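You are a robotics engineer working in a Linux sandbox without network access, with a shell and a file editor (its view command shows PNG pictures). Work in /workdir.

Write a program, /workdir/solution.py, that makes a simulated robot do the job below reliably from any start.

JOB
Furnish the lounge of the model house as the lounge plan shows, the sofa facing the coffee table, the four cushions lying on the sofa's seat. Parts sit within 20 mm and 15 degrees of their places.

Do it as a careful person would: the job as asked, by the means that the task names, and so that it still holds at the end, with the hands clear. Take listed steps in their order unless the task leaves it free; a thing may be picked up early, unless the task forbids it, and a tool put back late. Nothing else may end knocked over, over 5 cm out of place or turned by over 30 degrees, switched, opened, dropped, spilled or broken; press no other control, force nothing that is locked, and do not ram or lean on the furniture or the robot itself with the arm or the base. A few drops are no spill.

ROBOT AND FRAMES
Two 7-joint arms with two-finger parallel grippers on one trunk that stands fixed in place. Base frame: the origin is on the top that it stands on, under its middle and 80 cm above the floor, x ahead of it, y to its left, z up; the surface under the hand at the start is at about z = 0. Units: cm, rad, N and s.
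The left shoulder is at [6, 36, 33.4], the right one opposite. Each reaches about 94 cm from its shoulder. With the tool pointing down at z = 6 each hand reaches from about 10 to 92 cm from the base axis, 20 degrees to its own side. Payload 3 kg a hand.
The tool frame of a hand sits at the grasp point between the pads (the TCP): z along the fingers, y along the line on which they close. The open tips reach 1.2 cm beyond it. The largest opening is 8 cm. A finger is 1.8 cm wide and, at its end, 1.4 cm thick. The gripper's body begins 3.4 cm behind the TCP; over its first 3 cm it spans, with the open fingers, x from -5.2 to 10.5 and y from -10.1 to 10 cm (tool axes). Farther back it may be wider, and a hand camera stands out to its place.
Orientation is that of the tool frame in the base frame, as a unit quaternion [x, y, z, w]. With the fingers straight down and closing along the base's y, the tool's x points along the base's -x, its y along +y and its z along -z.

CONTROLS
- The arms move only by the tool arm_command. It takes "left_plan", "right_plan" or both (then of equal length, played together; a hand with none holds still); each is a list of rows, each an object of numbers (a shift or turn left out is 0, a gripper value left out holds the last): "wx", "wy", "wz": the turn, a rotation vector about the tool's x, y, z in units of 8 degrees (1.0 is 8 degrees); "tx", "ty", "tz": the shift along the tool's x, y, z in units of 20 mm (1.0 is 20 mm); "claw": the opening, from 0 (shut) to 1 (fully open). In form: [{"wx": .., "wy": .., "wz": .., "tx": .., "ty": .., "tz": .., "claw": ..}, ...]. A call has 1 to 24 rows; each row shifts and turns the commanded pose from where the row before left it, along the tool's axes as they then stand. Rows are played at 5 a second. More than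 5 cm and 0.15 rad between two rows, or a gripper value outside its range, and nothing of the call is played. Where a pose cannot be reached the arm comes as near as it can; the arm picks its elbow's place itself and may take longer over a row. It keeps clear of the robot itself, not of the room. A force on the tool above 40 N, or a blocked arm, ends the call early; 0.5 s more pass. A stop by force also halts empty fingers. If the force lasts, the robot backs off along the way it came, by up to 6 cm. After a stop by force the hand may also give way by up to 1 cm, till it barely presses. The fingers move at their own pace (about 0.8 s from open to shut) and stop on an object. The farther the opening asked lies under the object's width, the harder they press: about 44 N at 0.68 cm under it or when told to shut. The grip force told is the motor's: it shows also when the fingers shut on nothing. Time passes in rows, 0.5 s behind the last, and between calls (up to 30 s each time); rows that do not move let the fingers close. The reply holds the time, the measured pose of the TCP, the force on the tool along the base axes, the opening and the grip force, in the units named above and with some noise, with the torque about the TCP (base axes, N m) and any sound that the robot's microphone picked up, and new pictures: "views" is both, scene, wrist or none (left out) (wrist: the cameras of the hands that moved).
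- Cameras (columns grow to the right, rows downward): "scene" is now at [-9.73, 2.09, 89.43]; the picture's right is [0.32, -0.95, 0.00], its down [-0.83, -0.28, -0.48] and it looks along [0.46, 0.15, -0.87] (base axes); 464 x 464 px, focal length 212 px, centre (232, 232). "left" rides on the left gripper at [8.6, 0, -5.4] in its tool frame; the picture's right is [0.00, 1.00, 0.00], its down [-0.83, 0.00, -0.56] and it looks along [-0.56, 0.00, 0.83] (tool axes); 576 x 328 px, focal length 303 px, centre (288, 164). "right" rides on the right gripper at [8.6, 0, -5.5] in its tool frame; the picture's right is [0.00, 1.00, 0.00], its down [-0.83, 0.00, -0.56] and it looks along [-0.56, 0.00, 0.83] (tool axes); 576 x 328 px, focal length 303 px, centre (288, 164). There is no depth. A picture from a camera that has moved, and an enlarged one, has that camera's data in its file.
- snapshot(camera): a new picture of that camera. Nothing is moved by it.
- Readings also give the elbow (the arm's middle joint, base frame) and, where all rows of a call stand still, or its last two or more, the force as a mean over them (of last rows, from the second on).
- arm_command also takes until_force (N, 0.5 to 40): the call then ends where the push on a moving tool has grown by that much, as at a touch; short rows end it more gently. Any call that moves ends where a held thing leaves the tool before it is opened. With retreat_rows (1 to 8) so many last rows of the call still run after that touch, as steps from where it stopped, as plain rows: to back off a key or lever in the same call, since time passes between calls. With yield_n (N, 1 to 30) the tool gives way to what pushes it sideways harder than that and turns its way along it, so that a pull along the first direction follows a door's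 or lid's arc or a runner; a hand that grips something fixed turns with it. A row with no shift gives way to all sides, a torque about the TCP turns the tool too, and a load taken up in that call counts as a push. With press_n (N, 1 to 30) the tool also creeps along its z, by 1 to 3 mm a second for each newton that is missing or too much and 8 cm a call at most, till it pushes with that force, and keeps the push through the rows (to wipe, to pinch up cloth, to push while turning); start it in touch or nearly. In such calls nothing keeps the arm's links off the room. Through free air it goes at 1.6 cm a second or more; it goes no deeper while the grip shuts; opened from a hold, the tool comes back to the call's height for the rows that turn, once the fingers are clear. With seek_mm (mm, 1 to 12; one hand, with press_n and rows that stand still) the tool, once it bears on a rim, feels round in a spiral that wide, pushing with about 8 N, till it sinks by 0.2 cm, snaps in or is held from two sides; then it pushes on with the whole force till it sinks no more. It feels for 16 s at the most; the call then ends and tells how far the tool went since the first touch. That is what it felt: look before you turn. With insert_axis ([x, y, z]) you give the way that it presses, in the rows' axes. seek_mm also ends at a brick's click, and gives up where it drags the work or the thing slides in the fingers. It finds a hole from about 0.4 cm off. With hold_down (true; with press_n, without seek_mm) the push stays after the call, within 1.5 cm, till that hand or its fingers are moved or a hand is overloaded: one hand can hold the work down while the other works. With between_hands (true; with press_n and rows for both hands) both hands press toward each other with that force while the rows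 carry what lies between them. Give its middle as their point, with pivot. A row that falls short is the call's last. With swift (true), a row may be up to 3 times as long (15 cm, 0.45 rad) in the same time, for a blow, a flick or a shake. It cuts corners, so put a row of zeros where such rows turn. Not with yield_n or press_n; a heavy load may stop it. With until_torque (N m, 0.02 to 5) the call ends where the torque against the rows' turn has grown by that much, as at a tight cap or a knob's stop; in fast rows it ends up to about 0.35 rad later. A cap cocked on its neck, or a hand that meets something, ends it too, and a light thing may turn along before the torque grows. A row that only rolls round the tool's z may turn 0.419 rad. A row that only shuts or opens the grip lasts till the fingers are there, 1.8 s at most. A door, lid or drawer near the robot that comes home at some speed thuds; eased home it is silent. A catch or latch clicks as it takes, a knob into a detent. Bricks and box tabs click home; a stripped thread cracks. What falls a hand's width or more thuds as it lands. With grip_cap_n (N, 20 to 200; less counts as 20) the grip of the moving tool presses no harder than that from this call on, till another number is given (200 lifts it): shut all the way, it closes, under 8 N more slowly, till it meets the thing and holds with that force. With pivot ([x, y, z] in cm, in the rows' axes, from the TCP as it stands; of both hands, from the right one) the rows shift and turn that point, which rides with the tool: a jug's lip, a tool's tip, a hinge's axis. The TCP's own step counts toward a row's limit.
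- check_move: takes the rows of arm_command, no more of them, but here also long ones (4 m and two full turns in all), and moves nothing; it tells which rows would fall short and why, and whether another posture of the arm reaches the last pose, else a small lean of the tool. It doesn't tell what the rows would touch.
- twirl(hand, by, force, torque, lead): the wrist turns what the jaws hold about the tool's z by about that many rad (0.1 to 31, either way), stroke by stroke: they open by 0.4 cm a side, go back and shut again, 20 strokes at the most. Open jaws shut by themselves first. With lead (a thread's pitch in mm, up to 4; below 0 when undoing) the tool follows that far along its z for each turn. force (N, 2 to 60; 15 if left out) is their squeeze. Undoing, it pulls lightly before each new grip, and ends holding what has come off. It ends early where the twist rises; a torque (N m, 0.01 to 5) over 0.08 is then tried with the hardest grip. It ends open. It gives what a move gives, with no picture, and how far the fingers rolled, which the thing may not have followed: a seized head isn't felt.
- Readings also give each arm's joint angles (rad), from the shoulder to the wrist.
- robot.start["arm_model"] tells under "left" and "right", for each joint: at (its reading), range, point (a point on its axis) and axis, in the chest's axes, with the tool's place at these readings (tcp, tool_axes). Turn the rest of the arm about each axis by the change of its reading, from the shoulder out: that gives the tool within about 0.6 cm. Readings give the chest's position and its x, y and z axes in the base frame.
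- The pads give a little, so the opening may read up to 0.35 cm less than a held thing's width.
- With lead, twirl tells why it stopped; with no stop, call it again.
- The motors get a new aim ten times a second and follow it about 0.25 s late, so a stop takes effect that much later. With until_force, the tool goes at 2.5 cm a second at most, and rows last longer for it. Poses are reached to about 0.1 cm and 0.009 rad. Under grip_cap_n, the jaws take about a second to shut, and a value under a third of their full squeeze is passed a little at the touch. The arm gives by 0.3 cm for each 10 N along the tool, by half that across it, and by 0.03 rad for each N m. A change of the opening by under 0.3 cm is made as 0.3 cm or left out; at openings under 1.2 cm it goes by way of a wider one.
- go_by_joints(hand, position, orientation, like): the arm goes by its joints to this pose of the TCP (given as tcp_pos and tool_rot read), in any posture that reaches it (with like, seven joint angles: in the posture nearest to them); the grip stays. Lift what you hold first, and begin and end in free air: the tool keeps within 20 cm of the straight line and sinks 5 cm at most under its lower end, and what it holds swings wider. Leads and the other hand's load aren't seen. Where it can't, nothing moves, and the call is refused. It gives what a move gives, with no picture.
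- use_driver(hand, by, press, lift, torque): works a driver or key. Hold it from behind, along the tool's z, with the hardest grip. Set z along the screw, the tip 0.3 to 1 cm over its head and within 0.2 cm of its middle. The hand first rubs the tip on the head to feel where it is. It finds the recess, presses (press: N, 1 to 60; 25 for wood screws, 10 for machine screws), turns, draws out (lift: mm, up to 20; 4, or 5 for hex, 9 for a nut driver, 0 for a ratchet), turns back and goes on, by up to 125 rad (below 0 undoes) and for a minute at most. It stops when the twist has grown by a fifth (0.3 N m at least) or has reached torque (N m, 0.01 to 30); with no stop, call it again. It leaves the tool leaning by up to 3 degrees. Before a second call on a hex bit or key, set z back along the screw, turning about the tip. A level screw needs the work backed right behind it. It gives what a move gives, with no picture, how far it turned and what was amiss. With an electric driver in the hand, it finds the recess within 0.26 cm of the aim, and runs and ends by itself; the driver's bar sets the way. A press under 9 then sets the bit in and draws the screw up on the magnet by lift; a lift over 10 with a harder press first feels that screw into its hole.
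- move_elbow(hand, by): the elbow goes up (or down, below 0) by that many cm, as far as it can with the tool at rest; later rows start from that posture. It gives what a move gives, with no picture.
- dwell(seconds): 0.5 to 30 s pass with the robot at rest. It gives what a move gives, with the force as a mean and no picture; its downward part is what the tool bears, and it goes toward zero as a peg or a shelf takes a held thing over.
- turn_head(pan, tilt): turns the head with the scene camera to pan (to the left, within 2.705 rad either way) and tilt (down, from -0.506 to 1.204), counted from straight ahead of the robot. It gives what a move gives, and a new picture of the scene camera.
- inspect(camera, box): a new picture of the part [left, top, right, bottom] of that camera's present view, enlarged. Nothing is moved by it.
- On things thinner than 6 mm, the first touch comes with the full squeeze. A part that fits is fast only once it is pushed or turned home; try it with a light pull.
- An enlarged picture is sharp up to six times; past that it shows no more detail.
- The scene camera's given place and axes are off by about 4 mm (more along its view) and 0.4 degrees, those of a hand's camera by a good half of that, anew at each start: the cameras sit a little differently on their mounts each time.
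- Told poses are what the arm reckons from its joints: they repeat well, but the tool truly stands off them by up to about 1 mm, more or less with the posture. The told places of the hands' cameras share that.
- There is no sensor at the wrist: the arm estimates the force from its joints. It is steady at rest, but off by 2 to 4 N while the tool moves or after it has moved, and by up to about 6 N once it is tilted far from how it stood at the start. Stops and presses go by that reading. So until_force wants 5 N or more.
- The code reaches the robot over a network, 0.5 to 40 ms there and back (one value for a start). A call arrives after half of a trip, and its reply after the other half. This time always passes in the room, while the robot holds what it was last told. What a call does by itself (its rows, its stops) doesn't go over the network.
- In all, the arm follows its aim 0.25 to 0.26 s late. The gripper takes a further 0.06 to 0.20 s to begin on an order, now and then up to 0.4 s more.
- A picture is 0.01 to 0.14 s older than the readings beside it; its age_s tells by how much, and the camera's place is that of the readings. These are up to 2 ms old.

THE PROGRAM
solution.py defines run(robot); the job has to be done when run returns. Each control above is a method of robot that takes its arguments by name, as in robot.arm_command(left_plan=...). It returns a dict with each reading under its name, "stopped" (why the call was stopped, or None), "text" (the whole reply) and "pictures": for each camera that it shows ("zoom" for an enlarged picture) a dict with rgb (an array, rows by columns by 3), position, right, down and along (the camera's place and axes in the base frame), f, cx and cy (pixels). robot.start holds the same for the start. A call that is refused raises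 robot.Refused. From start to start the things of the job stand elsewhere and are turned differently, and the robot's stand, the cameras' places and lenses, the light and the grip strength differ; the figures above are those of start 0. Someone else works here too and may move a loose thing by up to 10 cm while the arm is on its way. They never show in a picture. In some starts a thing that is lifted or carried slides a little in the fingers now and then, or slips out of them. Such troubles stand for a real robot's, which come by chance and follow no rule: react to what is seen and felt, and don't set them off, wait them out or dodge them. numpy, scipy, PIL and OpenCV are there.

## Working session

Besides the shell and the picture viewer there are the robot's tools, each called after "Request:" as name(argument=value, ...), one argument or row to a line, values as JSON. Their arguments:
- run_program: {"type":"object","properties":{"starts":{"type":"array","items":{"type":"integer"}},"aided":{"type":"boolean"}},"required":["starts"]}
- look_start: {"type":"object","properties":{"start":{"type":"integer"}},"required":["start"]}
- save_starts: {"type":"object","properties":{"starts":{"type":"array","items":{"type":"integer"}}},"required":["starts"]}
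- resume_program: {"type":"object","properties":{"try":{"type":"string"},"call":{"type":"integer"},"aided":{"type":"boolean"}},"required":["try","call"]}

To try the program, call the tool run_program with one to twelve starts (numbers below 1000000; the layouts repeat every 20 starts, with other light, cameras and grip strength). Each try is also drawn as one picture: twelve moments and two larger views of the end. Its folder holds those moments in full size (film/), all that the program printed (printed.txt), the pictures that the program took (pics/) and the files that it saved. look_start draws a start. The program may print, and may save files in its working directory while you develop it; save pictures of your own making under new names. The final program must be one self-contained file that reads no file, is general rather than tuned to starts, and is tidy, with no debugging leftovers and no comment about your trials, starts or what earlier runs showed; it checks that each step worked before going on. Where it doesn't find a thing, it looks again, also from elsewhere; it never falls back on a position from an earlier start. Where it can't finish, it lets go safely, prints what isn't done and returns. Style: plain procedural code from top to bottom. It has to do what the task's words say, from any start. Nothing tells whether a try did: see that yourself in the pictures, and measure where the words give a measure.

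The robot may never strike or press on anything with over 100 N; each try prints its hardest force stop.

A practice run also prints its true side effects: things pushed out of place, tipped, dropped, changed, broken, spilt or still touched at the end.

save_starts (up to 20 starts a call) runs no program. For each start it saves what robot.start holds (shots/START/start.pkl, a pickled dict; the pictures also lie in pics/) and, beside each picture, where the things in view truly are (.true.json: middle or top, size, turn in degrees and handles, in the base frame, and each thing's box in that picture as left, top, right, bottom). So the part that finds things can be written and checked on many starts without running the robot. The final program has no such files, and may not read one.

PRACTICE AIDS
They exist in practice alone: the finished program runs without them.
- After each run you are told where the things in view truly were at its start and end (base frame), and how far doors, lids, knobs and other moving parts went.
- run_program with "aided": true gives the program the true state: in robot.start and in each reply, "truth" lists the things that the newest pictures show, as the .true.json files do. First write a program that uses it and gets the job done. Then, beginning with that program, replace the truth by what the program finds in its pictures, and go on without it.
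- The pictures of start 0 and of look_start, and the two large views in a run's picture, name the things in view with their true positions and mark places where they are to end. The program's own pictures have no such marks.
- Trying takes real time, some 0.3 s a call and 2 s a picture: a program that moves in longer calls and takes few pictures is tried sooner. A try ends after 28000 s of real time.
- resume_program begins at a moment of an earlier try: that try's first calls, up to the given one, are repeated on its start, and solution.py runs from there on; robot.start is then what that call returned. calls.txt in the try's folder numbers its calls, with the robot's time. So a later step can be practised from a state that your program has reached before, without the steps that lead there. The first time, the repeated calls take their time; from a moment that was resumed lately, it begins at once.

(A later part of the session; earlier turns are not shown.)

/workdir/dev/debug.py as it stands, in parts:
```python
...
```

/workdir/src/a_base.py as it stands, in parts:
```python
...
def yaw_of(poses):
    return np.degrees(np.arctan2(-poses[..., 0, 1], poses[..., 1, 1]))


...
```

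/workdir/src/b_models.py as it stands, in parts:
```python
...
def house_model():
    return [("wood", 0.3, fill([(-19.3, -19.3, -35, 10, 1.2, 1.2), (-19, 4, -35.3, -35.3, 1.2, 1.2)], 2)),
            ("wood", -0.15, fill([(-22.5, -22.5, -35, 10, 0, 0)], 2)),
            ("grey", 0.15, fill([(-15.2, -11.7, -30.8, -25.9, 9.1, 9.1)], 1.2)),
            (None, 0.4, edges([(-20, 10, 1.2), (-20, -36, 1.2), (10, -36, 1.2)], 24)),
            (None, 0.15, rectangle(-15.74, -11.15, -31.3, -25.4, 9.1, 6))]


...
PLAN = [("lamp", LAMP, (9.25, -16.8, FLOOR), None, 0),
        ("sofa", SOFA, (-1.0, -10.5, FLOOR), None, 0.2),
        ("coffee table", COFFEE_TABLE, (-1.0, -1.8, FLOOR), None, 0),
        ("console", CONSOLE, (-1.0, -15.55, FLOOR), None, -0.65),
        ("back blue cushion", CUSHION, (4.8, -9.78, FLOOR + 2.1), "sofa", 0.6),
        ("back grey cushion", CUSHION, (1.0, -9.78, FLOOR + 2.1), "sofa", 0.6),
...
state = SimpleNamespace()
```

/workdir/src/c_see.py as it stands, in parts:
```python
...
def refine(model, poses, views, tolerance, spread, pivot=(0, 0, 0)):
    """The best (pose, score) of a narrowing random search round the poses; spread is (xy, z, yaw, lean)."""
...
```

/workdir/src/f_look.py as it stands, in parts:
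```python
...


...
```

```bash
    rows = []
    for target in poses:
        count = int(np.ceil(max(distance(start, target) / step, angle_between(start, target) / turn, 1e-6)))
        spin = Rotation.from_matrix(start[:3, :3].T @ target[:3, :3]).as_rotvec() / count
        shift = start[:3, :3].T @ (target - start)[:3, 3] / count
        for index in range(count):
            values = [*Rotation.from_rotvec(-spin * index).apply(shift) / 2, *np.degrees(spin) / 8]
            rows.append(dict(zip(("tx", "ty", "tz", "wx", "wy", "wz"), map(float, values))))
        start = target
    return rows


def follow(hand, poses, step=4.0, **options):
    """Moves the tool through the poses; True if it arrived without a stop."""
    rows = rows_along(tool(hand), poses, step, 1.9 * step + 0.4)
    expected = tool(hand)
    for first in range(0, len(rows), 24):
        state.readings = state.robot.arm_command(**{hand + "_plan": rows[first:first + 24]}, **options)
        for row in rows[first:first + 24]:
            move = pose([2 * row[key] for key in ("tx", "ty", "tz")])
            move[:3, :3] = Rotation.from_rotvec([8 * row[key] for key in ("wx", "wy", "wz")], degrees=True).as_matrix()
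            expected = expected @ move
        if state.readings["stopped"] or distance(tool(hand), expected) > 1 or angle_between(tool(hand), expected) > 4:
            return False
    return True


def set_jaws(hand, width, force=20):
    if abs(width - opening(hand)) > 0.1:
        state.readings = state.robot.arm_command(**{hand + "_plan": [{"claw": min(1.0, width / 8)}]}, grip_cap_n=force)


def reachable(hand, poses):
    """Asks the robot whether the tool can go through the poses from where it is."""
    rows = rows_along(tool(hand), poses, 100, 90)
    return "short" not in state.robot.check_move(**{hand + "_plan": rows[:24]})["text"]


def route(hand, start, end, part=None, hold=None):
    """Poses from above start to above end that clear everything, round or over it, as low as may be."""
    body = fill(HAND + finger_solids(8 if part is None else part.kind.width), 2.6)
    if part is not None:
        body = np.vstack([body, place(np.linalg.inv(hold), fill(part.kind.solids, 2.0))])
    heights = widened(height_map(without=part), 1.8)
    yaws = [sum(twist(hand, end_pose)) for end_pose in (start, end)]
    first, last = [Rotation.from_matrix((pose(yaw=-yaw) @ each)[:3, :3]) for yaw, each in zip(yaws, (start, end))]
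    count = int(np.clip(max(distance(start, end) / 1.6, abs(yaws[1] - yaws[0]) / 5), 4, 60))
    share = np.linspace(0, 1, count)[:, None]
    bends = grid(*[np.array([0, -0.35, 0.35, -0.8, 0.8]) * distance(start, end)] * 2, [0])
    best_cost, best = np.inf, None
    for turned in (share, np.clip(1.6 * share, 0, 1), np.clip(1.6 * share - 0.6, 0, 1)):
        path = pose(yaw=yaws[0] + turned[:, 0] * (yaws[1] - yaws[0]))
        path[:, :3, :3] = path[:, :3, :3] @ (first * Rotation.from_rotvec(turned * (first.inv() * last).as_rotvec())).as_matrix()
        for bend in bends:
            path[:, :3, 3] = (1 - share) * start[:3, 3] + share * end[:3, 3] + 2 * share * (1 - share) * bend
            rise = np.maximum(shortfall(heights, path, body) + 1.5, 0)
            z = maximum_filter1d(path[:, 2, 3] + rise, 3)
            z = np.minimum(np.maximum.accumulate(z), np.maximum.accumulate(z[::-1])[::-1])
            rise = z - path[:, 2, 3]
            lifted = raised(path, rise)
            cost = 0.1 * distance(path[1:], path[:-1]).sum() + rise.mean() + 0.3 * rise.max() + strain(hand, lifted).max()
            if cost < best_cost:
                best_cost, best = cost, lifted
    return best


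def travel(hand, target):
    """Takes an empty hand to a pose in free air, with the other one out of the way."""
    for other in SIDE:
        if other != hand and distance(tool(other), parking(other)) > 3:
            park(other)
    return glide(hand, target)


def glide(hand, target):
    for _ in range(2):
        path = route(hand, tool(hand), target)
        if follow(hand, [*path[::2], path[-1], target]):
            return True
        follow(hand, [raised(tool(hand), 3)])
    return False


def parking(hand):
    return pose((32, 62 * SIDE[hand], 47), 30 * SIDE[hand]) @ DOWN


def park(hand):
    if not glide(hand, parking(hand)):
        follow(hand, [raised(tool(hand), max(0, 30 - tool(hand)[2, 3]))])
        target = parking(hand)
        state.readings = state.robot.go_by_joints(hand=hand, position=target[:3, 3].tolist(),
                                                  orientation=Rotation.from_matrix(target[:3, :3]).as_quat().tolist())


def lower(hand, target):
    """Feels down to a pose; returns how far above it the tool stopped."""
    if tool(hand)[2, 3] < target[2, 3] + 1.8 or follow(hand, [raised(target, 1.5)], 1.0, until_force=9):
        follow(hand, [target], 0.2, until_force=6)
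    return tool(hand)[2, 3] - target[2, 3]
E
cat > src/f_look.py <<'E'


# ---------------------------------------------------------------- looking

def look(hand, target=None, zoom=1):
    """A view from a hand's camera, enlarged round a target point."""
    camera = state.cameras[hand]
    if zoom == 1:
        picture = state.robot.snapshot(camera=hand)["pictures"][hand]
    else:
        x, y, z = place(np.linalg.inv(tool(hand) @ camera.mount), [target])[0]
        half = camera.size / 2 / zoom
        middle = np.clip(camera.centre + camera.f * np.array([x, y]) / z, half, camera.size - half)
        box = [int(value) for value in (*(middle - half), *(middle + half))]
        picture = state.robot.inspect(camera=hand, box=box)["pictures"]["zoom"]
    fingers = [place(tool(hand), corners(np.add(box, (-0.1, 0.1) * 3))) for box in finger_solids(opening(hand))]
    return make_view(picture, camera.shift, fingers)


def calibrate(hand):
    """Finds how the camera sits on its mount from where it shows the open fingers."""
    picture = state.robot.snapshot(camera=hand)["pictures"][hand]
    view = make_view(picture, np.zeros(3), [])
    told = pose(view.eye)
    told[:3, :3] = view.axes.T
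    shifts = pose(grid(*[np.arange(-1.2, 1.21, 0.15)] * 3))
    found, score = refine(finger_model(), shifts @ tool(hand), [view], 0.1, (0.1, 0.1, 0, 0))
    state.cameras[hand] = SimpleNamespace(
        mount=np.linalg.inv(tool(hand)) @ told, f=view.f, centre=np.array([picture["cx"], picture["cy"]]),
        size=np.array(view.free.shape[::-1]), shift=view.axes @ (tool(hand) - found)[:3, 3] * (score > 0.6), sure=score > 0.6)


def viewpoints(target, height, baseline, yaw):
    """A hand and four tool poses from which its camera looks down on a target: one in the middle, three round it."""
    heights, body = widened(height_map(), 2), fill(HAND + finger_solids(8), 3)
    ring = pose(np.vstack([np.zeros(3), circle(baseline, 0, 3)[:, :3]]))
    options = []
    for hand in SIDE:
        mount = state.cameras[hand].mount
        for turn, pitch in grid(range(-180, 180, 30), (34, 24, 14, 0)):
            facing = pose(yaw=yaw + turn, pitch=pitch) @ DOWN
            along = (facing @ mount)[:3, 2]
            poses = ring @ pose(target + along * height / along[2] - (facing @ mount)[:3, 3]) @ facing
            cost = strain(hand, poses).max() + 100 * (shortfall(heights, poses, body).max() > -3)
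            options.append((cost + abs(turn) / 40 + abs(pitch - 29) / 15 + distance(tool(hand), poses[0]) / 50, hand, poses))
    return min(options, key=lambda option: option[0])[1:]


def scan(target, zoom=1, yaw=0):
    """Views of a target from four places, which also bring the clutter up to date."""
    hand, poses = viewpoints(np.array(target, float), 33, 6, yaw)
    views = []
    for each in poses:
        if follow(hand, [each]) if views else travel(hand, each):
            set_jaws(hand, 8)
            if not state.cameras[hand].sure:
                calibrate(hand)
            views.append(look(hand, target, zoom))
    if len(views) == len(poses):
        map_clutter(views)
    return views


def find_house():
    """Looks down from high over the bench for the house's floor and front pillar."""
    model = house_model()
    for hand, x, y in (("left", 34, 25), ("left", 40, 50), ("right", 40, -5)):
        follow(hand, [pose((x, y, 47), pitch=24) @ DOWN])
        calibrate(hand)
        views = [look(hand)]
        spots = grid(np.arange(28, 66, 0.8), np.arange(y - 25, y + 55, 0.8), [0], np.arange(-15, 16, 1.5))
        poses = pose(spots[:, :3], spots[:, 3])
        poses = poses[np.argsort(-match(model[:3], poses, views, 0.5))[:6000]]
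        found, score = refine(model, poses, views, 0.5, (0.5, 0, 1, 0))
        if score > 0.6:
            return found
        follow(hand, [parking(hand)])
    return None


def fix_house(found):
    state.house, state.fixed = found, np.zeros(MAP_SHAPE, np.float32)
    stamp(state.fixed, pose(), ROBOT_SOLIDS)
    stamp(state.fixed, found, HOUSE_SOLIDS)


def resting_spots(part, views, middle, radius):
    """Points in view, near a middle, on the bench, the floor or another part."""
    spots = grid(*[np.arange(-radius, radius, 0.3)] * 2, [0]) + (*middle[:2], 0)
    spots[:, 2] = height_map(without=part, clutter=False)[cells(spots)]
    return spots[in_view(views[0], spots, 5) & (spots[:, 2] < 5.5)]


def sightings(part, views, middle, radius):
    """Good fits for a part, best first, leaving out the cushions that are known to be others."""
    spots = resting_spots(part, views, middle, radius) if views else []
    others = [other.pose for other in state.parts.values()
              if other.kind is part.kind and other is not part and other.pose is not None]
    found = []
    for fit, score in search(part.kind, views, spots, 4 if part.kind is CUSHION else 1) if len(spots) else []:
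        if score > part.kind.least and all(distance(fit, other) > 1.4 for other in others + [each[0] for each in found]):
            found.append((fit, score))
    return found


def blueness(fit, views):
    points = place(fit, CUSHION.model[0][2] * (0.7, 0.7, 1))
    return np.median(np.concatenate([view.tint[tuple(np.int32(project(view, points[in_view(view, points, 1)])).T[::-1])]
                                     for view in views]))


def survey(yaw):
    """Looks over the bench beside the house and over the lounge for all the parts whose place isn't known."""
    missing = [part for part in state.parts.values() if part.pose is None]
    askers = {id(part.kind): part for part in missing}
    found = {key: [] for key in askers}
    for target in place(state.house, [(2, -49, 0), (-19, -49, 0), (-8, -10, FLOOR)]):
        views = scan(target, yaw=yaw)
        for key, part in askers.items():
            found[key] += [(score, fit, blueness(fit, views)) for fit, score in sightings(part, views, target, 28)]
    for key, fits in found.items():
        wanted, chosen = [part for part in missing if id(part.kind) == key], []
        for score, fit, tint in sorted(fits, key=lambda each: -each[0]):
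            if len(chosen) < len(wanted) and all(distance(fit, other) > 1.4 for other, _ in chosen):
                chosen.append((fit, tint))
        if askers[key].kind is CUSHION:
            state.tints += [tint for _, tint in chosen]
        for fit, tint in chosen:
            if askers[key].kind is CUSHION:
                low, high = min(state.tints), max(state.tints)
                colour = "blue" if tint > ((low + high) / 2 if high - low > 0.07 else 0.08) else "grey"
                wanted.sort(key=lambda part: colour not in part.name)
            note(wanted.pop(0), fit)


def locate(part):
    """Brings a part's pose up to date from close by; looks wider and from other sides if it isn't where it was."""
    zoom = float(np.clip(9 / part.kind.radius, 1, 2))
    for radius, yaw in ((4, 0), (16, 0), (16, 90), (0, 0), (0, -90)):
        if part.last_seen is not None and radius:
            part.pose = None
            fits = sightings(part, scan(part.last_seen, zoom if radius == 4 else 1, yaw), part.last_seen, radius)
            if fits:
                note(part, fits[0][0])
        elif not radius:
            survey(yaw)
        if part.pose is not None:
            if radius != 4:
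                fits = sightings(part, scan(part.last_seen, zoom, yaw), part.last_seen, 4)
                note(part, fits[0][0] if fits else part.pose)
            return True
    return False


def glance(hand, part, expected):
    """One close picture of a part that should be at a pose; its pose as seen, or None."""
    kind = part.kind
    views = [look(hand, place(expected, [kind.key])[0], 1 if kind.radius > 2 or kind is LAMP else 2)]
    seeds = pose(grid(*[np.arange(-0.6, 0.61, 0.15)] * 2, [0])) @ expected
    found, score = refine(kind.model, seeds, views, 0.12, (0.1, 0, 6 / kind.radius, 0), kind.key)
    return found if score > kind.least - 0.08 else None
E
cat > src/g_work.py <<'E'


# ---------------------------------------------------------------- planning and making one move

def aim(part):
    """The pose to set a part down at: its spot on the plan, following what it stands on."""
    target = state.house @ pose(part.spot + (0, part.nudge, 0))
    if part.base is None:
        return target
    base = state.parts[part.base]
    turn = wrap(yaw_of(base.pose) - yaw_of(state.house), 360 / base.kind.symmetry)
    return pose((*base.pose[:2, 3], 0), yaw_of(state.house) + turn) @ pose(part.spot - (*base.spot[:2], 0) + (0, part.nudge, 0))


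def in_place(part, slack=1.0):
    """Whether a part stands well within the job's limits; more slack comes nearer to them."""
    if part.pose is None or part.base and not in_place(state.parts[part.base], 1.4):
        return False
    turn = wrap(yaw_of(part.pose) - yaw_of(state.house), 360 / part.kind.symmetry)
    return (distance(part.pose, state.house @ pose(part.spot)) < 1.3 * slack and distance(part.pose, aim(part)) < 0.7 * slack
            and abs(turn) < slack * min(10, 40 / part.kind.radius) and lean_of(part.pose) < 10)


def grasps(part):
    """Tool poses that can take a part as it lies, and their costs."""
    kind = part.kind
    turn, pitch, offset = grid(kind.turns, range(-kind.pitch, kind.pitch + 1, 12), kind.offsets).T
    poses = part.pose @ pose(np.column_stack([offset, 0 * offset, kind.grip + 0 * offset]), turn, pitch) @ DOWN
    foot = place(part.pose, corners(kind.solids[0]))[:, 2].min()
    foot = max(foot, 0 if lean_of(part.pose) < 45 else state.fixed[cells(part.pose[:3, 3])])
    lift = np.maximum(0, foot + 0.15 - place(poses, corners((-0.9, 0.9, -2, 2, 1.2, 1.2)))[..., 2].min(1))
    level = abs(poses[:, 2, 1]) < 0.2
    cost = (180 - lean_of(poses)) / 15 + abs(offset) / kind.radius * 3 + 5 * abs(poses[:, 2, 1])
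    for failed in part.failed:
        cost += 6 * ((distance(poses, failed) < 0.8) & (angle_between(poses, failed) < 20))
    return raised(poses, lift)[level], cost[level]


def crowding(maps, poses, points):
    """A cost that grows as a body comes near the things on the map, and is 100 or more where it runs into them."""
    overlaps = [np.clip(shortfall(heights, poses, points), 0, 1.5) for heights in maps]
    return 10 * overlaps[0] + 3 * overlaps[1] + 1.2 * overlaps[2] + 0.5 * overlaps[3] + 100 * (overlaps[0] > 1.2)


def plan_move(part, targets):
    """The cheapest way to take a part to one of the target poses, as (cost, hand, grasp pose, release pose)."""
    picks, costs = grasps(part)
    maps = [[widened(heights, margin) for margin in (0, 0.2, 0.5, 1.0)] for heights in (height_map(part), height_map())]
    body = fill(HAND, 1.0)
    fingers = [fill(finger_solids(part.kind.width + extra), 0.4) for extra in (PICK_GAP, RELEASE_GAP)]
    costs = costs + crowding(maps[0], picks, fingers[0]) + 2 * crowding(maps[1], picks, body)
    best = (np.inf, None, None, None)
    for target in targets:
        drops = target @ np.linalg.inv(part.pose) @ picks
        both = costs + crowding(maps[0], drops, fingers[1]) + 2 * crowding(maps[0], drops, body) + (180 - lean_of(drops)) / 15
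        for hand in SIDE:
            total = both + 0.5 * (distance(tool(hand), parking(hand)) < 3) + abs(twist(hand, picks)[0] - twist(hand, drops)[0]) / 250
            for poses in (picks, drops):
                total = total + np.maximum(strain(hand, poses), strain(hand, raised(poses, 8)))
            index = np.argmin(total)
            if total[index] < best[0]:
                best = (total[index], hand, picks[index], drops[index])
    return best


def handover_poses(part):
    """Upright poses at a free, level spot that both arms reach, from where a part can be taken anew."""
    spots = place(state.house, grid(np.arange(-26, 8, 1.0), np.arange(-62, -18, 1.0), [0]))
    spots[:, 2] = state.fixed[cells(spots)]
    heights = height_map(part)
    room = np.where(spots[:, 2] > 0, *[cv2.distanceTransform(np.uint8(abs(heights - z) < 0.1), cv2.DIST_L2, 5)[cells(spots)] * CELL
                                       for z in (FLOOR, 0)]) - part.kind.radius
    cost = sum(strain(hand, pose(spots + (0, 0, 8)) @ DOWN) for hand in SIDE) + 3 * ramp(room, 5, 0) + 1000 * (room < 0.5)
    cost += 1000 * (spots[:, 2] > FLOOR + 0.1) + np.linalg.norm(spots - part.last_seen, axis=1) / 40
    return pose(spots[np.argmin(cost)], np.arange(0, 360 / part.kind.symmetry, 45))


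PICK_GAP, RELEASE_GAP = 0.9, 0.55


def choose_move(part):
    """A move straight to the part's place, or else to a spot where the other hand or another grasp can take it."""
    move = plan_move(part, aim(part) @ pose(yaw=np.arange(0, 360, 360 / part.kind.symmetry)))
    if move[0] > 12:
        handover = plan_move(part, handover_poses(part))
        if handover[0] + 10 < move[0]:
            move = handover
    return move


def holding(hand, part):
    return abs(opening(hand) - part.kind.width) < 0.55


def pick(part, hand, grasp, release):
    """Takes hold of a part after a last look at it. Returns the tool's pose in the part's frame, or None."""
    hold = np.linalg.inv(part.pose) @ grasp
    if not travel(hand, raised(grasp, 5 + 0.7 * part.kind.radius)):
        part.failed.append(grasp)
        return None
    seen = glance(hand, part, part.pose)
    if seen is None:
        return None
    note(part, seen)
    grasp = seen @ hold
    path = route(hand, grasp, release, part, hold)
    if reachable(hand, [grasp, *path[::4], path[-1], release]):
        set_jaws(hand, part.kind.width + PICK_GAP)
        if follow(hand, [raised(grasp, tool(hand)[2, 3] - grasp[2, 3])]) and lower(hand, grasp) < 0.3:
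            hold = np.linalg.inv(seen) @ tool(hand)
            set_jaws(hand, 0, part.kind.force)
            if holding(hand, part):
                return hold
    part.failed.append(grasp)
    withdraw(hand, part)
    return None


def withdraw(hand, part):
    """Opens the fingers a little and rises straight out of the way."""
    if opening(hand) < part.kind.width + RELEASE_GAP - 0.2:
        set_jaws(hand, max(opening(hand), part.kind.width - 0.1) + RELEASE_GAP)
    follow(hand, [raised(tool(hand), 2.5)], 0.7)
    follow(hand, [raised(tool(hand), 2.5 + 0.7 * part.kind.radius)], 2)
    set_jaws(hand, 8)


def carry(part, hand, hold, target):
    """Carries a held part to above a target pose; True if it arrives in the fingers."""
    path = route(hand, tool(hand), target @ hold, part, hold)
    return (follow(hand, [raised(tool(hand), 1.2)], 0.5) and follow(hand, [*path[::2], path[-1]], 2.0)
            and holding(hand, part))


def regard(hand, part, hold):
    """The hold as the hand's camera shows it: a part can turn or slide in the fingers."""
    kind, expected = part.kind, tool(hand) @ np.linalg.inv(hold)
    views = [look(hand)]
    found, score = refine(kind.model, expected[None], views, 0.15, (0.15, 0.15, 10 / kind.radius, 3), hold[:3, 3])
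    state.seen_in_hand = (found, score, match(kind.model, expected[None], views, 0.05)[0])
    return hold


def move(part):
    """One try at moving a part. Afterwards its pose is known again, or None if it has to be looked for."""
    cost, hand, grasp, release = choose_move(part)
    if cost >= 100:
        return
    target = release @ np.linalg.inv(grasp) @ part.pose
    hold = pick(part, hand, grasp, release)
    if hold is None:
        return
    if carry(part, hand, hold, target):
        hold = regard(hand, part, hold)
        release = target @ hold
        follow(hand, [raised(release, tool(hand)[2, 3] - release[2, 3])], 1.0)
        lower(hand, raised(release, -0.3))
    elif holding(hand, part):
        put_down(hand, part, hold)
    resting = tool(hand) @ np.linalg.inv(hold)
    part.pose, part.last_seen = None, place(resting, [part.kind.key])[0]
    withdraw(hand, part)
    if distance(resting, target) < 1.5:
        seen = glance(hand, part, raised(resting, target[2, 3] - resting[2, 3]))
        if seen is not None:
            note(part, seen)


def put_down(hand, part, hold):
    """Sets a part that can't be carried on down at the nearest free spot, or else where it is."""
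    options = handover_poses(part)
    target = options[np.argmin(angle_between(options @ hold, tool(hand)))]
    carry(part, hand, hold, target)
    if holding(hand, part):
        lower(hand, raised(tool(hand), hold[2, 3] - tool(hand)[2, 3] - 0.3))


# ---------------------------------------------------------------- the job

def furnish():
    """Moves the parts in the plan's order, then checks them all, and goes round again for what is amiss."""
    for round_number in range(4):
        for part in state.parts.values():
            for _ in range(5):
                if in_place(part) or part.base and not in_place(state.parts[part.base], 1.4):
                    break
                if not locate(part) or in_place(part):
                    break
                move(part)
        check_lounge()
        if all(in_place(part, 1 + 0.15 * round_number) for part in state.parts.values()):
            return


def check_lounge():
    """Measures every part in the lounge anew."""
    views = scan(place(state.house, [(0, -10, 3)])[0], 1.4, 90)
    for part in state.parts.values():
        if part.pose is not None and distance(part.pose, state.house @ pose(part.spot)) < 5:
            fits = sightings(part, views, part.last_seen, 1.5)
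            if fits:
                note(part, fits[0][0])
            if not in_place(part) or not fits:
                locate(part)


def run(robot):
    state.robot, state.readings, state.random = robot, robot.start, np.random.default_rng(0)
    state.cameras, state.clutter, state.tints = {}, np.zeros((0, 3)), []
    state.parts = {name: SimpleNamespace(name=name, kind=kind, spot=np.array(spot), base=base, nudge=nudge,
                                         pose=None, last_seen=None, failed=[]) for name, kind, spot, base, nudge in PLAN}
    for hand in SIDE:
        follow(hand, [raised(tool(hand), 47 - tool(hand)[2, 3])])
    for hand in SIDE:
        follow(hand, [parking(hand)])
        set_jaws(hand, 8)
        calibrate(hand)
    house = find_house()
    if house is None:
        print("Not done: the model house wasn't found, so nothing was moved.")
        return
    fix_house(house)
    survey(0)
    furnish()
    for hand in SIDE:
        park(hand)
    left = [part.name for part in state.parts.values() if not in_place(part, 1.45)]
    print("Not done: " + ", ".join(left) if left else "The lounge is furnished as the plan shows.")
E
cat > dev/build.sh <<'E'
#!/bin/bash
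cd /workdir; cat src/*.py > solution.py
[ -n "$1" ] && cat dev/debug.py >> solution.py
python3 -m py_compile solution.py && wc -l solution.py
E
chmod +x dev/build.sh
cat > dev/debug.py <<'E'


# ======== debug wrapper (practice only)
import pickle, time, functools
KN={'miniature grey sofa':SOFA,'miniature cushion':CUSHION,'miniature console table':CONSOLE,'miniature potted palm':PALM,'miniature floor lamp':LAMP,'miniature coffee table':COFFEE_TABLE}
LOG=[]; DB=SimpleNamespace(truth=[],calls=0,t0=time.time(),file=None,tag='',n=0,all={})
def say(*a): print('[%3d]'%DB.calls,*a,file=DB.file,flush=True)
def r2(v,n=2): return np.round(np.asarray(v,float),n).tolist()
class Proxy:
    def __init__(s,r): s.r=r; s.start=r.start; s.Refused=r.Refused
    def __getattr__(s,n):
        def f(**k):
            DB.calls+=1; out=getattr(s.r,n)(**k)
            if n in('snapshot','inspect'): DB.truth=out.get('truth') or []
            if out.get('stopped'): say('   STOP',n,out['stopped'],'w',[out.get(h+'_gripper_width') for h in SIDE])
            snd=[l for l in out['text'].split('\n') if 'sound' in l or 'heard' in l]
            if snd: say('   SOUND',snd)
            if n=='check_move' and 'short' in out['text']: say('   CHECK',out['text'][:200])
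            return out
        return f
def terr(kind,P):
    if P is None: return 'none'
    c=[t for t in DB.truth if KN.get(t['name']) is kind]
    if not c: return 'at %s (no truth)'%r2(P[:3,3],1)
    t=min(c,key=lambda t:np.linalg.norm(np.array(t['centre'])-P[:3,3]))
    return 'err %s yaw %.0f lean %.0f/%s'%(r2(place(P,[(0,0,t['size'][2]/2)])[0]-t['centre']),wrap(yaw_of(P)-t['yaw']-90,360/kind.symmetry),lean_of(P),t['tilt'])
def hook(name,after,before=None):
    f=globals()[name]
    def g(*a,**k):
        if before: before(*a,**k)
        out=f(*a,**k); after(out,*a,**k); return out
    globals()[name]=g
def _mv(out,picture,shift,hidden):
    p=dict(picture); p['rgb']=cv2.imencode('.png',p['rgb'])[1]; out.id=len(LOG)
    LOG.append(dict(picture=p,shift=shift,hidden=hidden,truth=DB.truth,call=DB.calls,readings={k:v for k,v in state.readings.items() if k not in('pictures','truth')},tag=DB.tag))
hook('make_view',_mv)
EV=[]
def tag(t): return lambda *a,**k: setattr(DB,'tag',t+' '+' '.join(x.name for x in a if hasattr(x,'name')))
hook('calibrate',lambda o,h: say('calib',h,r2(state.cameras[h].shift),state.cameras[h].sure),tag('calib'))
hook('find_house',lambda o: say('house',None if o is None else (r2(o[:3,3]),r2(yaw_of(o)))))
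hook('scan',lambda o,t,zoom=1,yaw=0:(say(' scan',r2(t,1),zoom,yaw,'views',[v.id for v in o]),EV.append(('scan',[v.id for v in o],t,zoom,state.clutter.astype(np.float32)))),tag('scan'))
def _se(o,kind,views,spots,count=1):
    nm=[k for k,v in KN.items() if v is kind][0][10:]
    if o and o[0][1]>kind.least-.12 or len(spots)<2000: say('   search',nm,'; '.join('%.2f %s'%(s,terr(kind,p)) if i<count and s>kind.least else '%.2f'%s for i,(p,s) in enumerate(o[:count+1])))
hook('search',_se)
def _rf(o,*a,**k): DB.last=o
hook('refine',_rf)
hook('glance',lambda o,h,part,e:(say('  glance',part.name,'#%d'%(len(LOG)-1),'%.2f'%DB.last[1],terr(part.kind,DB.last[0]),'' if o is not None else 'REJECTED'),EV.append(('glance',len(LOG)-1,part.name,e))),tag('glance'))
def _rg(o,h,part,hold):
    e=tool(h)@np.linalg.inv(hold)
    say('  inhand #%d w %.2f expected'%(len(LOG)-1,opening(h)),terr(part.kind,e),'| seen %.2f'%DB.last[1],terr(part.kind,DB.last[0]),'| used',terr(part.kind,tool(h)@np.linalg.inv(o)) if o is not hold else 'same'); EV.append(('inhand',len(LOG)-1,part.name,e,hold))
hook('regard',_rg,tag('inhand'))
def _pm(o,part,targets):
    if o[1]: say(' plan',part.name,'cost %.1f'%o[0],o[1],'pick',r2(o[2][:3,3],1),'yaw %.0f lean %.0f'%(yaw_of(o[2]),180-lean_of(o[2])),'drop',r2(o[3][:3,3],1),'yaw %.0f lean %.0f'%(yaw_of(o[3]),180-lean_of(o[3])))
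hook('plan_move',_pm)
hook('follow',lambda o,h,poses,*a,**k: o or state.readings['stopped'] or say('   FELL SHORT',h,r2(tool(h)[:3,3],1),'of',r2(poses[-1][:3,3],1),state.readings['text'][-200:]))
hook('lower',lambda o,h,t: say('  lower stop %.2f'%o,'F',state.readings[h+'_contact_force']))
hook('pick',lambda o,part,h,*a: say('  pick','ok' if o is not None else 'FAILED','w',opening(h)))
hook('carry',lambda o,part,h,*a: say('  carry',o,'w',opening(h),'at',r2(tool(h)[:3,3],1)))
hook('move',lambda o,part: say('MOVED',part.name,in_place(part),'t=%.0f'%(time.time()-DB.t0)))
_run=run
def run(robot):
    DB.file=open('log.txt','w')
    try:
        _run(Proxy(robot))
    finally:
        pickle.dump(dict(views=LOG,events=EV,house=getattr(state,'house',None)),open('log.pkl','wb'))
        say('END t=%.0f cpu=%.0f'%(time.time()-DB.t0,time.process_time()))
E
dev/build.sh debug
cat > dev/p.py <<'E'
import sys,time; sys.path.insert(0,'dev')
from u import *
for f in sorted(glob.glob('src/*.py')): exec(compile(open(f).read(),f,'exec'))
state.random=np.random.default_rng(0)
MOUNT=np.eye(4); MOUNT[:3,:3]=np.array([[0,1,0],[-.8277,0,-.5612],[-.5612,0,.8277]]).T; MOUNT[:3,3]=[8.6,0,-5.47]
def tool_of(c):
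    T=np.eye(4); T[:3,:3]=np.array([c['right'],c['down'],c['along']]).T; T[:3,3]=c['position']; return T@np.linalg.inv(MOUNT)
def fing(c,w=8): return [place(tool_of(c),corners(np.add(b,(-.1,.1)*3))) for b in finger_solids(w)]
def draw(im,v,model,T,sc=1):
    for col,w,S in model:
        for p in project(v,place(T,S[:,:3])):
            cv2.circle(im,tuple(np.int32(((p+.5)*sc-.5)*16)),16,(255,0,255) if col is None else (0,255,255) if w>0 else (0,0,255),-1,cv2.LINE_AA,4)
KN={'miniature grey sofa':SOFA,'miniature cushion':CUSHION,'miniature console table':CONSOLE,'miniature potted palm':PALM,'miniature floor lamp':LAMP,'miniature coffee table':COFFEE_TABLE}
KK=dict(sofa=SOFA,cushion=CUSHION,console=CONSOLE,palm=PALM,lamp=LAMP,coffee=COFFEE_TABLE)
def tpose(t): return pose([t['centre'][0],t['centre'][1],t['centre'][2]-t['size'][2]/2],t['yaw']+90)
def views_of(s,names):
    D=data(s); F=pickle.load(open('dev/fc.pkl','rb'))
    return [make_view(D[n][0],F[s],fing(D[n][0])) for n in names.split()]
def runlog(d): return pickle.load(open(d+'/log.pkl','rb'))
def lpic(L,i): return dict(L['views'][i]['picture'],rgb=cv2.imdecode(L['views'][i]['picture']['rgb'],1))
def lview(L,i): e=L['views'][i]; return make_view(lpic(L,i),e['shift'],e['hidden'])
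def terr(kind,P,truth):
    c=[t for t in truth if KN.get(t['name']) is kind]
    if not c: return None
    t=min(c,key=lambda t:np.linalg.norm(np.array(t['centre'])-P[:3,3]))
    return np.array([*(place(P,[(0,0,t['size'][2]/2)])[0]-t['centre']),wrap(yaw_of(P)-t['yaw']-90,360/kind.symmetry),lean_of(P),t['tilt']])
E
python3 - <<'E'
exec(open('dev/p.py').read())
model=house_model(); F=pickle.load(open('dev/fc.pkl','rb'))
for s in range(20):
    D=data(s); c=D['house'][0]; t=time.time(); v=make_view(c,np.zeros(3),[]); T=tool_of(c)
    f,sc0=refine(finger_model(),pose(grid(*[np.arange(-1.2,1.21,.15)]*3))@T,[v],.1,(.1,.1,0,0))
    views=[make_view(c,v.axes@(T-f)[:3,3],fing(c))]; y=25
    spots = grid(np.arange(28, 66, 0.8), np.arange(y - 25, y + 55, 0.8), [0], np.arange(-15, 16, 1.5))
    poses = pose(spots[:, :3], spots[:, 3])
    poses = poses[np.argsort(-match(model[:3], poses, views, 0.5))[:6000]]
    found, score = refine(model, poses, views, 0.5, (0.5, 0, 1, 0))
    print(s,round(sc0,2),round(score,2),np.round(found[:2,3]-D['H'][:2],2),round(yaw_of(found),2),round(time.time()-t,1))
E
```

```text
1030 solution.py
0 1.01 0.92 [-0.39 -0.22] 0.21 0.4
1 1.03 0.86 [-0.09 -0.23] 0.03 0.4
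2 1.04 0.89 [-0.25 -0.24] 0.17 0.3
3 0.94 0.91 [-0.04 -0.02] 0.13 0.4
4 1.01 0.78 [-0.32  0.1 ] 0.15 0.3
5 1.03 0.85 [-0.2  0.2] 0.26 0.4
6 0.99 0.95 [ 0.21 -0.36] -0.11 0.4
7 1.0 0.9 [-0.16  0.1 ] 0.07 0.4
8 1.03 0.79 [-0.37 -0.01] 0.48 0.4
9 0.88 0.92 [-0.45  0.1 ] 0.37 0.4
10 0.96 0.93 [-0.23 -0.19] 0.29 0.4
11 0.95 0.93 [-0.2   0.22] 0.16 0.4
12 1.01 0.7 [-0.12 -0.05] 0.17 0.4
13 1.02 0.84 [ 0.05 -0.14] 0.29 0.4
14 1.03 0.81 [0.21 0.07] 0.22 0.4
15 1.02 0.82 [-0.01  0.22] 0.07 0.4
16 0.99 0.85 [-0.04  0.06] 0.11 0.4
17 1.04 0.85 [-0.34  0.03] 0.13 0.4
18 0.97 0.92 [-0.17 -0.09] 0.02 0.4
19 0.98 0.91 [-0.11  0.16] 0.18 0.3
```

```bash
cd /workdir && python3 - <<'E'
s=open('src/f_look.py').read()
s=s.replace("""    found = {key: [] for key in askers}
""","""    found, overviews = {key: [] for key in askers}, []
""").replace("""        views = scan(target, yaw=yaw)
""","""        views = scan(target, yaw=yaw)
        overviews += views[:2]
""").replace("""    for key, fits in found.items():
""","""    if len(missing) == len(PLAN) and overviews:
        fix_house(refine(house_model(), state.house[None], overviews, 0.3, (0.2, 0, 0.3, 0))[0])
    for key, fits in found.items():
""")
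open('src/f_look.py','w').write(s)
s=open('dev/debug.py').read()
s=s.replace("hook('find_house',lambda o: say('house',None if o is None else (r2(o[:3,3]),r2(yaw_of(o)))))","hook('fix_house',lambda _,o: say('house',r2(o[:3,3]),r2(yaw_of(o))))")
open('dev/debug.py','w').write(s)
E
dev/build.sh debug
```

```text
1033 solution.py
```

Request:
run_program(
  starts=[1],
  aided=true,
)

```text
start 1: the program ran to its end; ended at 716 s after 468 calls; force stops 0; side effects: none; picture: runs/012_start1/film.png
truly, at the start (base frame, cm): miniature grey sofa middle [30.0, 28.0, 3.2], turned 0.0 degrees; miniature console table middle [35.3, -15.0, 1.9], turned -88.0 degrees; miniature potted palm middle [47.0, -30.6, 1.1], turned 5.0 degrees; miniature floor lamp middle [41.4, -27.3, 4.2], turned -176.0 degrees; miniature coffee table middle [38.8, -21.9, 1.1], turned -77.0 degrees; miniature box tree middle [59.7, 16.3, 12.8], turned -90.0 degrees; miniature log middle [58.9, 17.8, 4.7], turned -90.0 degrees; miniature log middle [58.7, 17.0, 4.4], turned -90.0 degrees; model house middle [45.0, 26.0, 20.6], turned -90.0 degrees; miniature log middle [59.0, 18.5, 4.4], turned -90.0 degrees; miniature log middle [59.0, 16.5, 3.4], turned -90.0 degrees; miniature log middle [58.7, 18.4, 3.5], turned -90.0 degrees; miniature log middle [58.9, 19.0, 3.4], turned -90.0 degrees; resin armchair print middle [48.5, -46.1, 2.2], turned 0.0 degrees; keep box lid middle [65.6, -35.0, 5.9], turned to -0.0 degrees (shut 0.0, open 105.0); curing box door middle [51.0, -69.6, 15.2], turned to 0.0 degrees (shut 0.0, open 115.0)
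truly, at the end (base frame, cm): miniature grey sofa middle [43.8, 15.9, 3.2], turned -90.0 degrees; miniature cushion middle [37.7, 17.0, 3.7], turned 90.0 degrees; miniature cushion middle [41.6, 17.1, 3.7], turned 0.0 degrees; miniature cushion middle [45.9, 17.1, 3.7], turned 0.0 degrees; miniature cushion middle [49.7, 17.2, 3.7], turned 179.0 degrees; miniature console table middle [43.7, 9.9, 3.1], turned -90.0 degrees; miniature potted palm middle [47.0, 9.9, 6.0], turned -86.0 degrees; miniature floor lamp middle [54.1, 9.3, 5.4], turned -90.0 degrees; miniature coffee table middle [43.7, 24.2, 2.3], turned -90.0 degrees; engraver hood middle [38.9, 93.0, 26.3], turned to -0.0 degrees (shut 0.0, open 135.0); curing box door middle [51.0, -69.6, 15.2], turned to 0.0 degrees (shut 0.0, open 115.0); grey paint pot lid middle [39.5, -65.0, 5.4], turned -90.0 degrees; right work clamp middle [46.8, 84.8, 12.0], turned to 90.0 degrees (shut 0.0, open 90.0)
truly, parts that move: keep box lid turns from 0 (shut) to 105 (open) degrees: -0 at the start, -0 to -0 on the way, -0 at the end; curing box door turns from 0 (shut) to 115 (open) degrees: 0 at the start, 0 to 0 on the way, 0 at the end; engraver hood turns from 0 (shut) to 135 (open) degrees: -0 at the start, -0 to -0 on the way, -0 at the end; right work clamp turns from 0 (shut) to 90 (open) degrees: 90 at the start, 90 to 90 on the way, 90 at the end; miniature lamp switch slides from 0 (shut) to 4 (open) mm: 0 at the start, 0 to 0 on the way, 0 at the end
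The lounge is furnished as the plan shows.
```

```bash
cd /workdir && cut -c1-190 runs/012_start1/log.txt | head -90; tail -12 runs/012_start1/log.txt | cut -c1-190
```

```text
[  4] calib left [-0.06, -0.23, -0.37] True
[  6] calib right [-0.22, 0.02, -0.37] True
[  8] calib left [-0.06, -0.23, -0.41] True
[  9] house [44.78, 25.74, 0.0] 0.11
[ 18]  scan [46.9, -23.3, 0.0] 1 0 views [4, 5, 6, 7]
[ 18]    search floor lamp 0.60 err [13.9, 27.03, -2.43] yaw -102 lean 98/0; 0.59
[ 18]    search grey sofa 0.63 err [18.89, -78.42, -1.76] yaw 0 lean 0/0; 0.54
[ 18]    search coffee table 0.94 err [-0.17, 0.1, -0.09] yaw 0 lean 0/0; 0.58
[ 18]    search console table 0.91 err [-0.11, 0.0, -0.08] yaw -0 lean 0/0; 0.54
[ 18]    search cushion 0.71 err [-0.22, -0.01, 0.03] yaw -1 lean 0/0; 0.58; 0.56; 0.55; 0.52
[ 18]    search potted palm 0.75 err [-0.14, 0.02, -0.11] yaw -4 lean 0/0; 0.66
[ 26]  scan [25.9, -23.3, 0.0] 1 0 views [8, 9, 10, 11]
[ 26]    search floor lamp 0.64 err [-0.19, 0.09, -0.22] yaw -4 lean 1/0; 0.52
[ 26]    search coffee table 0.90 err [-0.13, 0.07, -0.26] yaw 0 lean 0/0; 0.55
[ 26]    search console table 0.81 err [-0.11, -0.0, -0.19] yaw 0 lean 0/0; 0.54
[ 26]    search cushion 0.88 err [-0.18, 0.06, -0.04] yaw 1 lean 0/0; 0.87 err [-0.21, 0.12, -0.08] yaw -0 lean 0/0; 0.80 err [-0.26, -0.03, -0.09] yaw -0 lean 0/0; 0.62; 0.56
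[ 34]  scan [36.8, 15.7, 1.2] 1 0 views [12, 13, 14, 15]
[ 34]    search floor lamp 0.60 err [-12.7, 48.9, -2.61] yaw -92 lean 99/0; 0.59
[ 34]    search grey sofa 0.88 err [-0.13, 0.13, 0.1] yaw 0 lean 0/0; 0.86
[ 34]    search coffee table 0.62; 0.58
[ 34]    search console table 0.63; 0.56
[ 34]    search cushion 0.55; 0.54; 0.53; 0.51; 0.51
[ 34] house [44.74, 26.02, 0.0] 0.19
[ 42]  scan [41.1, -27.2, 0.3] 2.0 0 views [16, 17, 18, 19]
[ 42]    search floor lamp 0.77 err [-0.19, 0.09, -0.19] yaw -2 lean 1/0; 0.34
[ 42]  plan lamp cost 1.2 right pick [41.2, -27.2, 7.1] yaw 2 lean 1 drop [54.0, 9.3, 8.4] yaw 90 lean 0
[ 44]   glance lamp #20 0.79 err [0.01, 0.08, -0.19] yaw 0 lean 1/0 
[ 49]   lower stop 0.08 F [0.2, -1.7, 0.9]
[ 50]   pick ok w 2.15
[ 53]   carry True w 2.15 at [54.1, 9.3, 16.3]
[ 54]   inhand #21 w 2.15 expected err [-0.0, 0.02, -0.19] yaw 0 lean 1/1 | seen 0.79 err [-0.08, 0.14, -0.06] yaw 6 lean 1/1 | used same
[ 57]   lower stop 0.17 F [-0.5, -0.8, 4.8]
[ 62]   glance lamp #22 0.83 err [-0.04, 0.09, -0.05] yaw 2 lean 0/0 
[ 62] MOVED lamp True t=80
[ 72]  scan [29.9, 28.1, 4.4] 1.0 0 views [23, 24, 25, 26]
[ 72]    search grey sofa 0.88 err [0.03, 0.06, -0.01] yaw 0 lean 0/0; 0.65
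[ 72]  plan sofa cost 0.8 right pick [30.0, 28.1, 3.1] yaw 90 lean 0 drop [43.8, 15.7, 3.1] yaw 0 lean 0
[ 76]   glance sofa #27 0.94 err [-0.03, 0.0, -0.01] yaw -0 lean 0/0 
[ 81]   lower stop 0.06 F [0.9, 0.6, 1.9]
[ 82]   pick ok w 5.81
[ 85]   carry True w 5.81 at [43.8, 15.7, 6.4]
[ 86]   inhand #28 w 5.81 expected err [0.04, -0.0, 0.02] yaw 0 lean 0/0 | seen 0.52 err [0.32, 0.15, -0.41] yaw -1 lean 0/0 | used same
[ 89]   lower stop 0.33 F [-0.9, -3.0, 11.1]
[ 94]   glance sofa #29 0.92 err [-0.23, -0.08, -0.05] yaw 0 lean 0/0 
[ 94] MOVED sofa True t=127
[102]  scan [38.6, -21.8, 2.1] 2.0 0 views [30, 31, 32, 33]
[102]    search coffee table 0.95 err [-0.22, 0.08, -0.1] yaw 0 lean 0/0; 0.51
[102]  plan coffee table cost 1.0 left pick [38.6, -21.8, 2.0] yaw -167 lean 0 drop [43.7, 24.2, 3.2] yaw -180 lean 0
[106]   glance coffee table #34 0.97 err [0.07, 0.05, -0.1] yaw 0 lean 0/0 
[111]   lower stop -0.04 F [-0.6, 0.1, 0.1]
[112]   pick ok w 3.74
[115]   carry True w 3.73 at [43.9, 24.2, 6.8]
[116]   inhand #35 w 3.73 expected err [0.06, -0.0, -0.07] yaw 0 lean 0/1 | seen 0.56 err [0.12, -0.09, 0.05] yaw 0 lean 1/1 | used same
[119]    STOP arm_command stopped in row 7 (left hand): the force on the tool changed by as much as was asked; the commanded pose now lies on the row's line, as far along as the tool got w [
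[119]   lower stop 0.62 F [-0.1, -0.8, 0.9]
[124]   glance coffee table #36 0.92 err [0.08, -0.0, -0.05] yaw 0 lean 0/0 
[124] MOVED coffee table True t=168
[133]  scan [35.2, -15.0, 3.7] 1.4285714285714286 0 views [37, 38, 39, 40]
[133]    search console table 0.96 err [-0.01, -0.06, -0.06] yaw 0 lean 0/0; 0.62
[133]  plan console cost 8.8 left pick [38.8, -14.9, 3.6] yaw -178 lean 0 drop [47.3, 9.8, 4.8] yaw -180 lean 0
[136]   glance console #41 0.97 err [0.12, 0.0, -0.06] yaw -0 lean 0/0 
[141]   lower stop 0.06 F [-0.8, -0.6, 1.3]
[142]   pick ok w 2.34
[144]   carry True w 2.33 at [47.1, 9.8, 10.3]
[145]   inhand #42 w 2.33 expected err [-0.04, -0.03, 0.26] yaw 0 lean 0/4 | seen 0.43 err [-0.22, -0.04, -0.01] yaw 0 lean 2/4 | used same
[148]    STOP arm_command stopped in row 8 (left hand): the force on the tool changed by as much as was asked; the commanded pose now lies on the row's line, as far along as the tool got w [
[148]   lower stop 0.33 F [-0.3, -0.4, 1.9]
[153]   glance console #43 0.82 err [0.07, 0.01, -0.05] yaw 0 lean 0/0 
[153] MOVED console True t=211
[162]  scan [25.5, -21.9, 0.6] 2.0 0 views [44, 45, 46, 47]
[162]    search cushion 0.91 err [-0.05, -0.05, 0.09] yaw 0 lean 0/0
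[162]  plan back blue cushion cost 7.2 left pick [25.7, -22.1, 1.4] yaw -82 lean 0 drop [49.4, 17.2, 4.6] yaw 0 lean 0
[164]   glance back blue cushion #48 0.91 err [0.03, 0.04, 0.09] yaw 0 lean 0/0 
[169]   lower stop 0.06 F [0.2, -1.1, 0.2]
[170]   pick ok w 1.94
[173]   carry True w 1.94 at [49.2, 17.3, 8.0]
[174]   inhand #49 w 1.94 expected err [0.02, -0.08, 0.08] yaw 0 lean 0/0 | seen 0.89 err [0.41, -0.05, -0.28] yaw 1 lean 7/0 | used same
[177]    STOP arm_command stopped in row 8 (left hand): the force on the tool changed by as much as was asked; the commanded pose now lies on the row's line, as far along as the tool got w [
[177]   lower stop 0.39 F [0.2, -0.2, 1.6]
[182]   glance back blue cushion #50 0.85 err [0.04, 0.02, -0.0] yaw -0 lean 0/0 
[182] MOVED back blue cushion True t=251
[190]  scan [19.5, -24.7, 0.5] 2.0 0 views [51, 52, 53, 54]
[190]    search cushion 0.85 err [-0.11, -0.08, -0.03] yaw 0 lean 0/0
[190]  plan back grey cushion cost 9.2 left pick [19.7, -24.8, 1.5] yaw -178 lean 12 drop [45.6, 17.2, 4.8] yaw 0 lean 12
[191]    FELL SHORT left [19.2, -21.6, 28.1] of [19.7, -24.8, 7.5] .1]
left joints allow a turn about the tool's z of: [0.349, -0.524]
chest position: [-0.03, 0.02, 33.39]
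chest axes: [[1.0, 0.0, 0.0], [0.0, 1.0, 0.0], [0.0, 0.0, 1.0]]
head pan, tilt: [-0.014, 1.038]
[192]    FELL SHORT left [19.3, -21.6, 28.2] of [19.2, -21.6, 31.1] .1]
[457] MOVED back grey cushion True t=589
[466]  scan [44.8, 16.0, 3.0] 1.4 90 views [130, 131, 132, 133]
[466]    search floor lamp 0.83 err [0.05, -0.07, -0.02] yaw 1 lean 0/0; 0.46
[466]    search grey sofa 0.87 err [-0.01, -0.18, 0.22] yaw 0 lean 0/0; 0.63
[466]    search coffee table 0.76 err [0.04, -0.07, -0.03] yaw 0 lean 0/0; 0.51
[466]    search console table 0.72 err [0.0, -0.09, -0.03] yaw 0 lean 0/0; 0.52
[466]    search cushion 0.82 err [-0.01, -0.18, 0.01] yaw -0 lean 0/0; 0.51; 0.51; 0.50; 0.50
[466]    search cushion 0.83 err [0.05, -0.13, -0.01] yaw 0 lean 0/0; 0.60; 0.51; 0.46; 0.45
[466]    search cushion 0.82 err [0.01, -0.08, -0.07] yaw 0 lean 0/0; 0.57; 0.57; 0.52; 0.38
[466]    search cushion 0.81 err [0.02, 0.0, 0.07] yaw 0 lean 0/0; 0.53; 0.51; 0.46; 0.40
[466]    search potted palm 0.82 err [0.06, -0.08, 0.01] yaw -2 lean 0/0; 0.65
[468] END t=606 cpu=56
```

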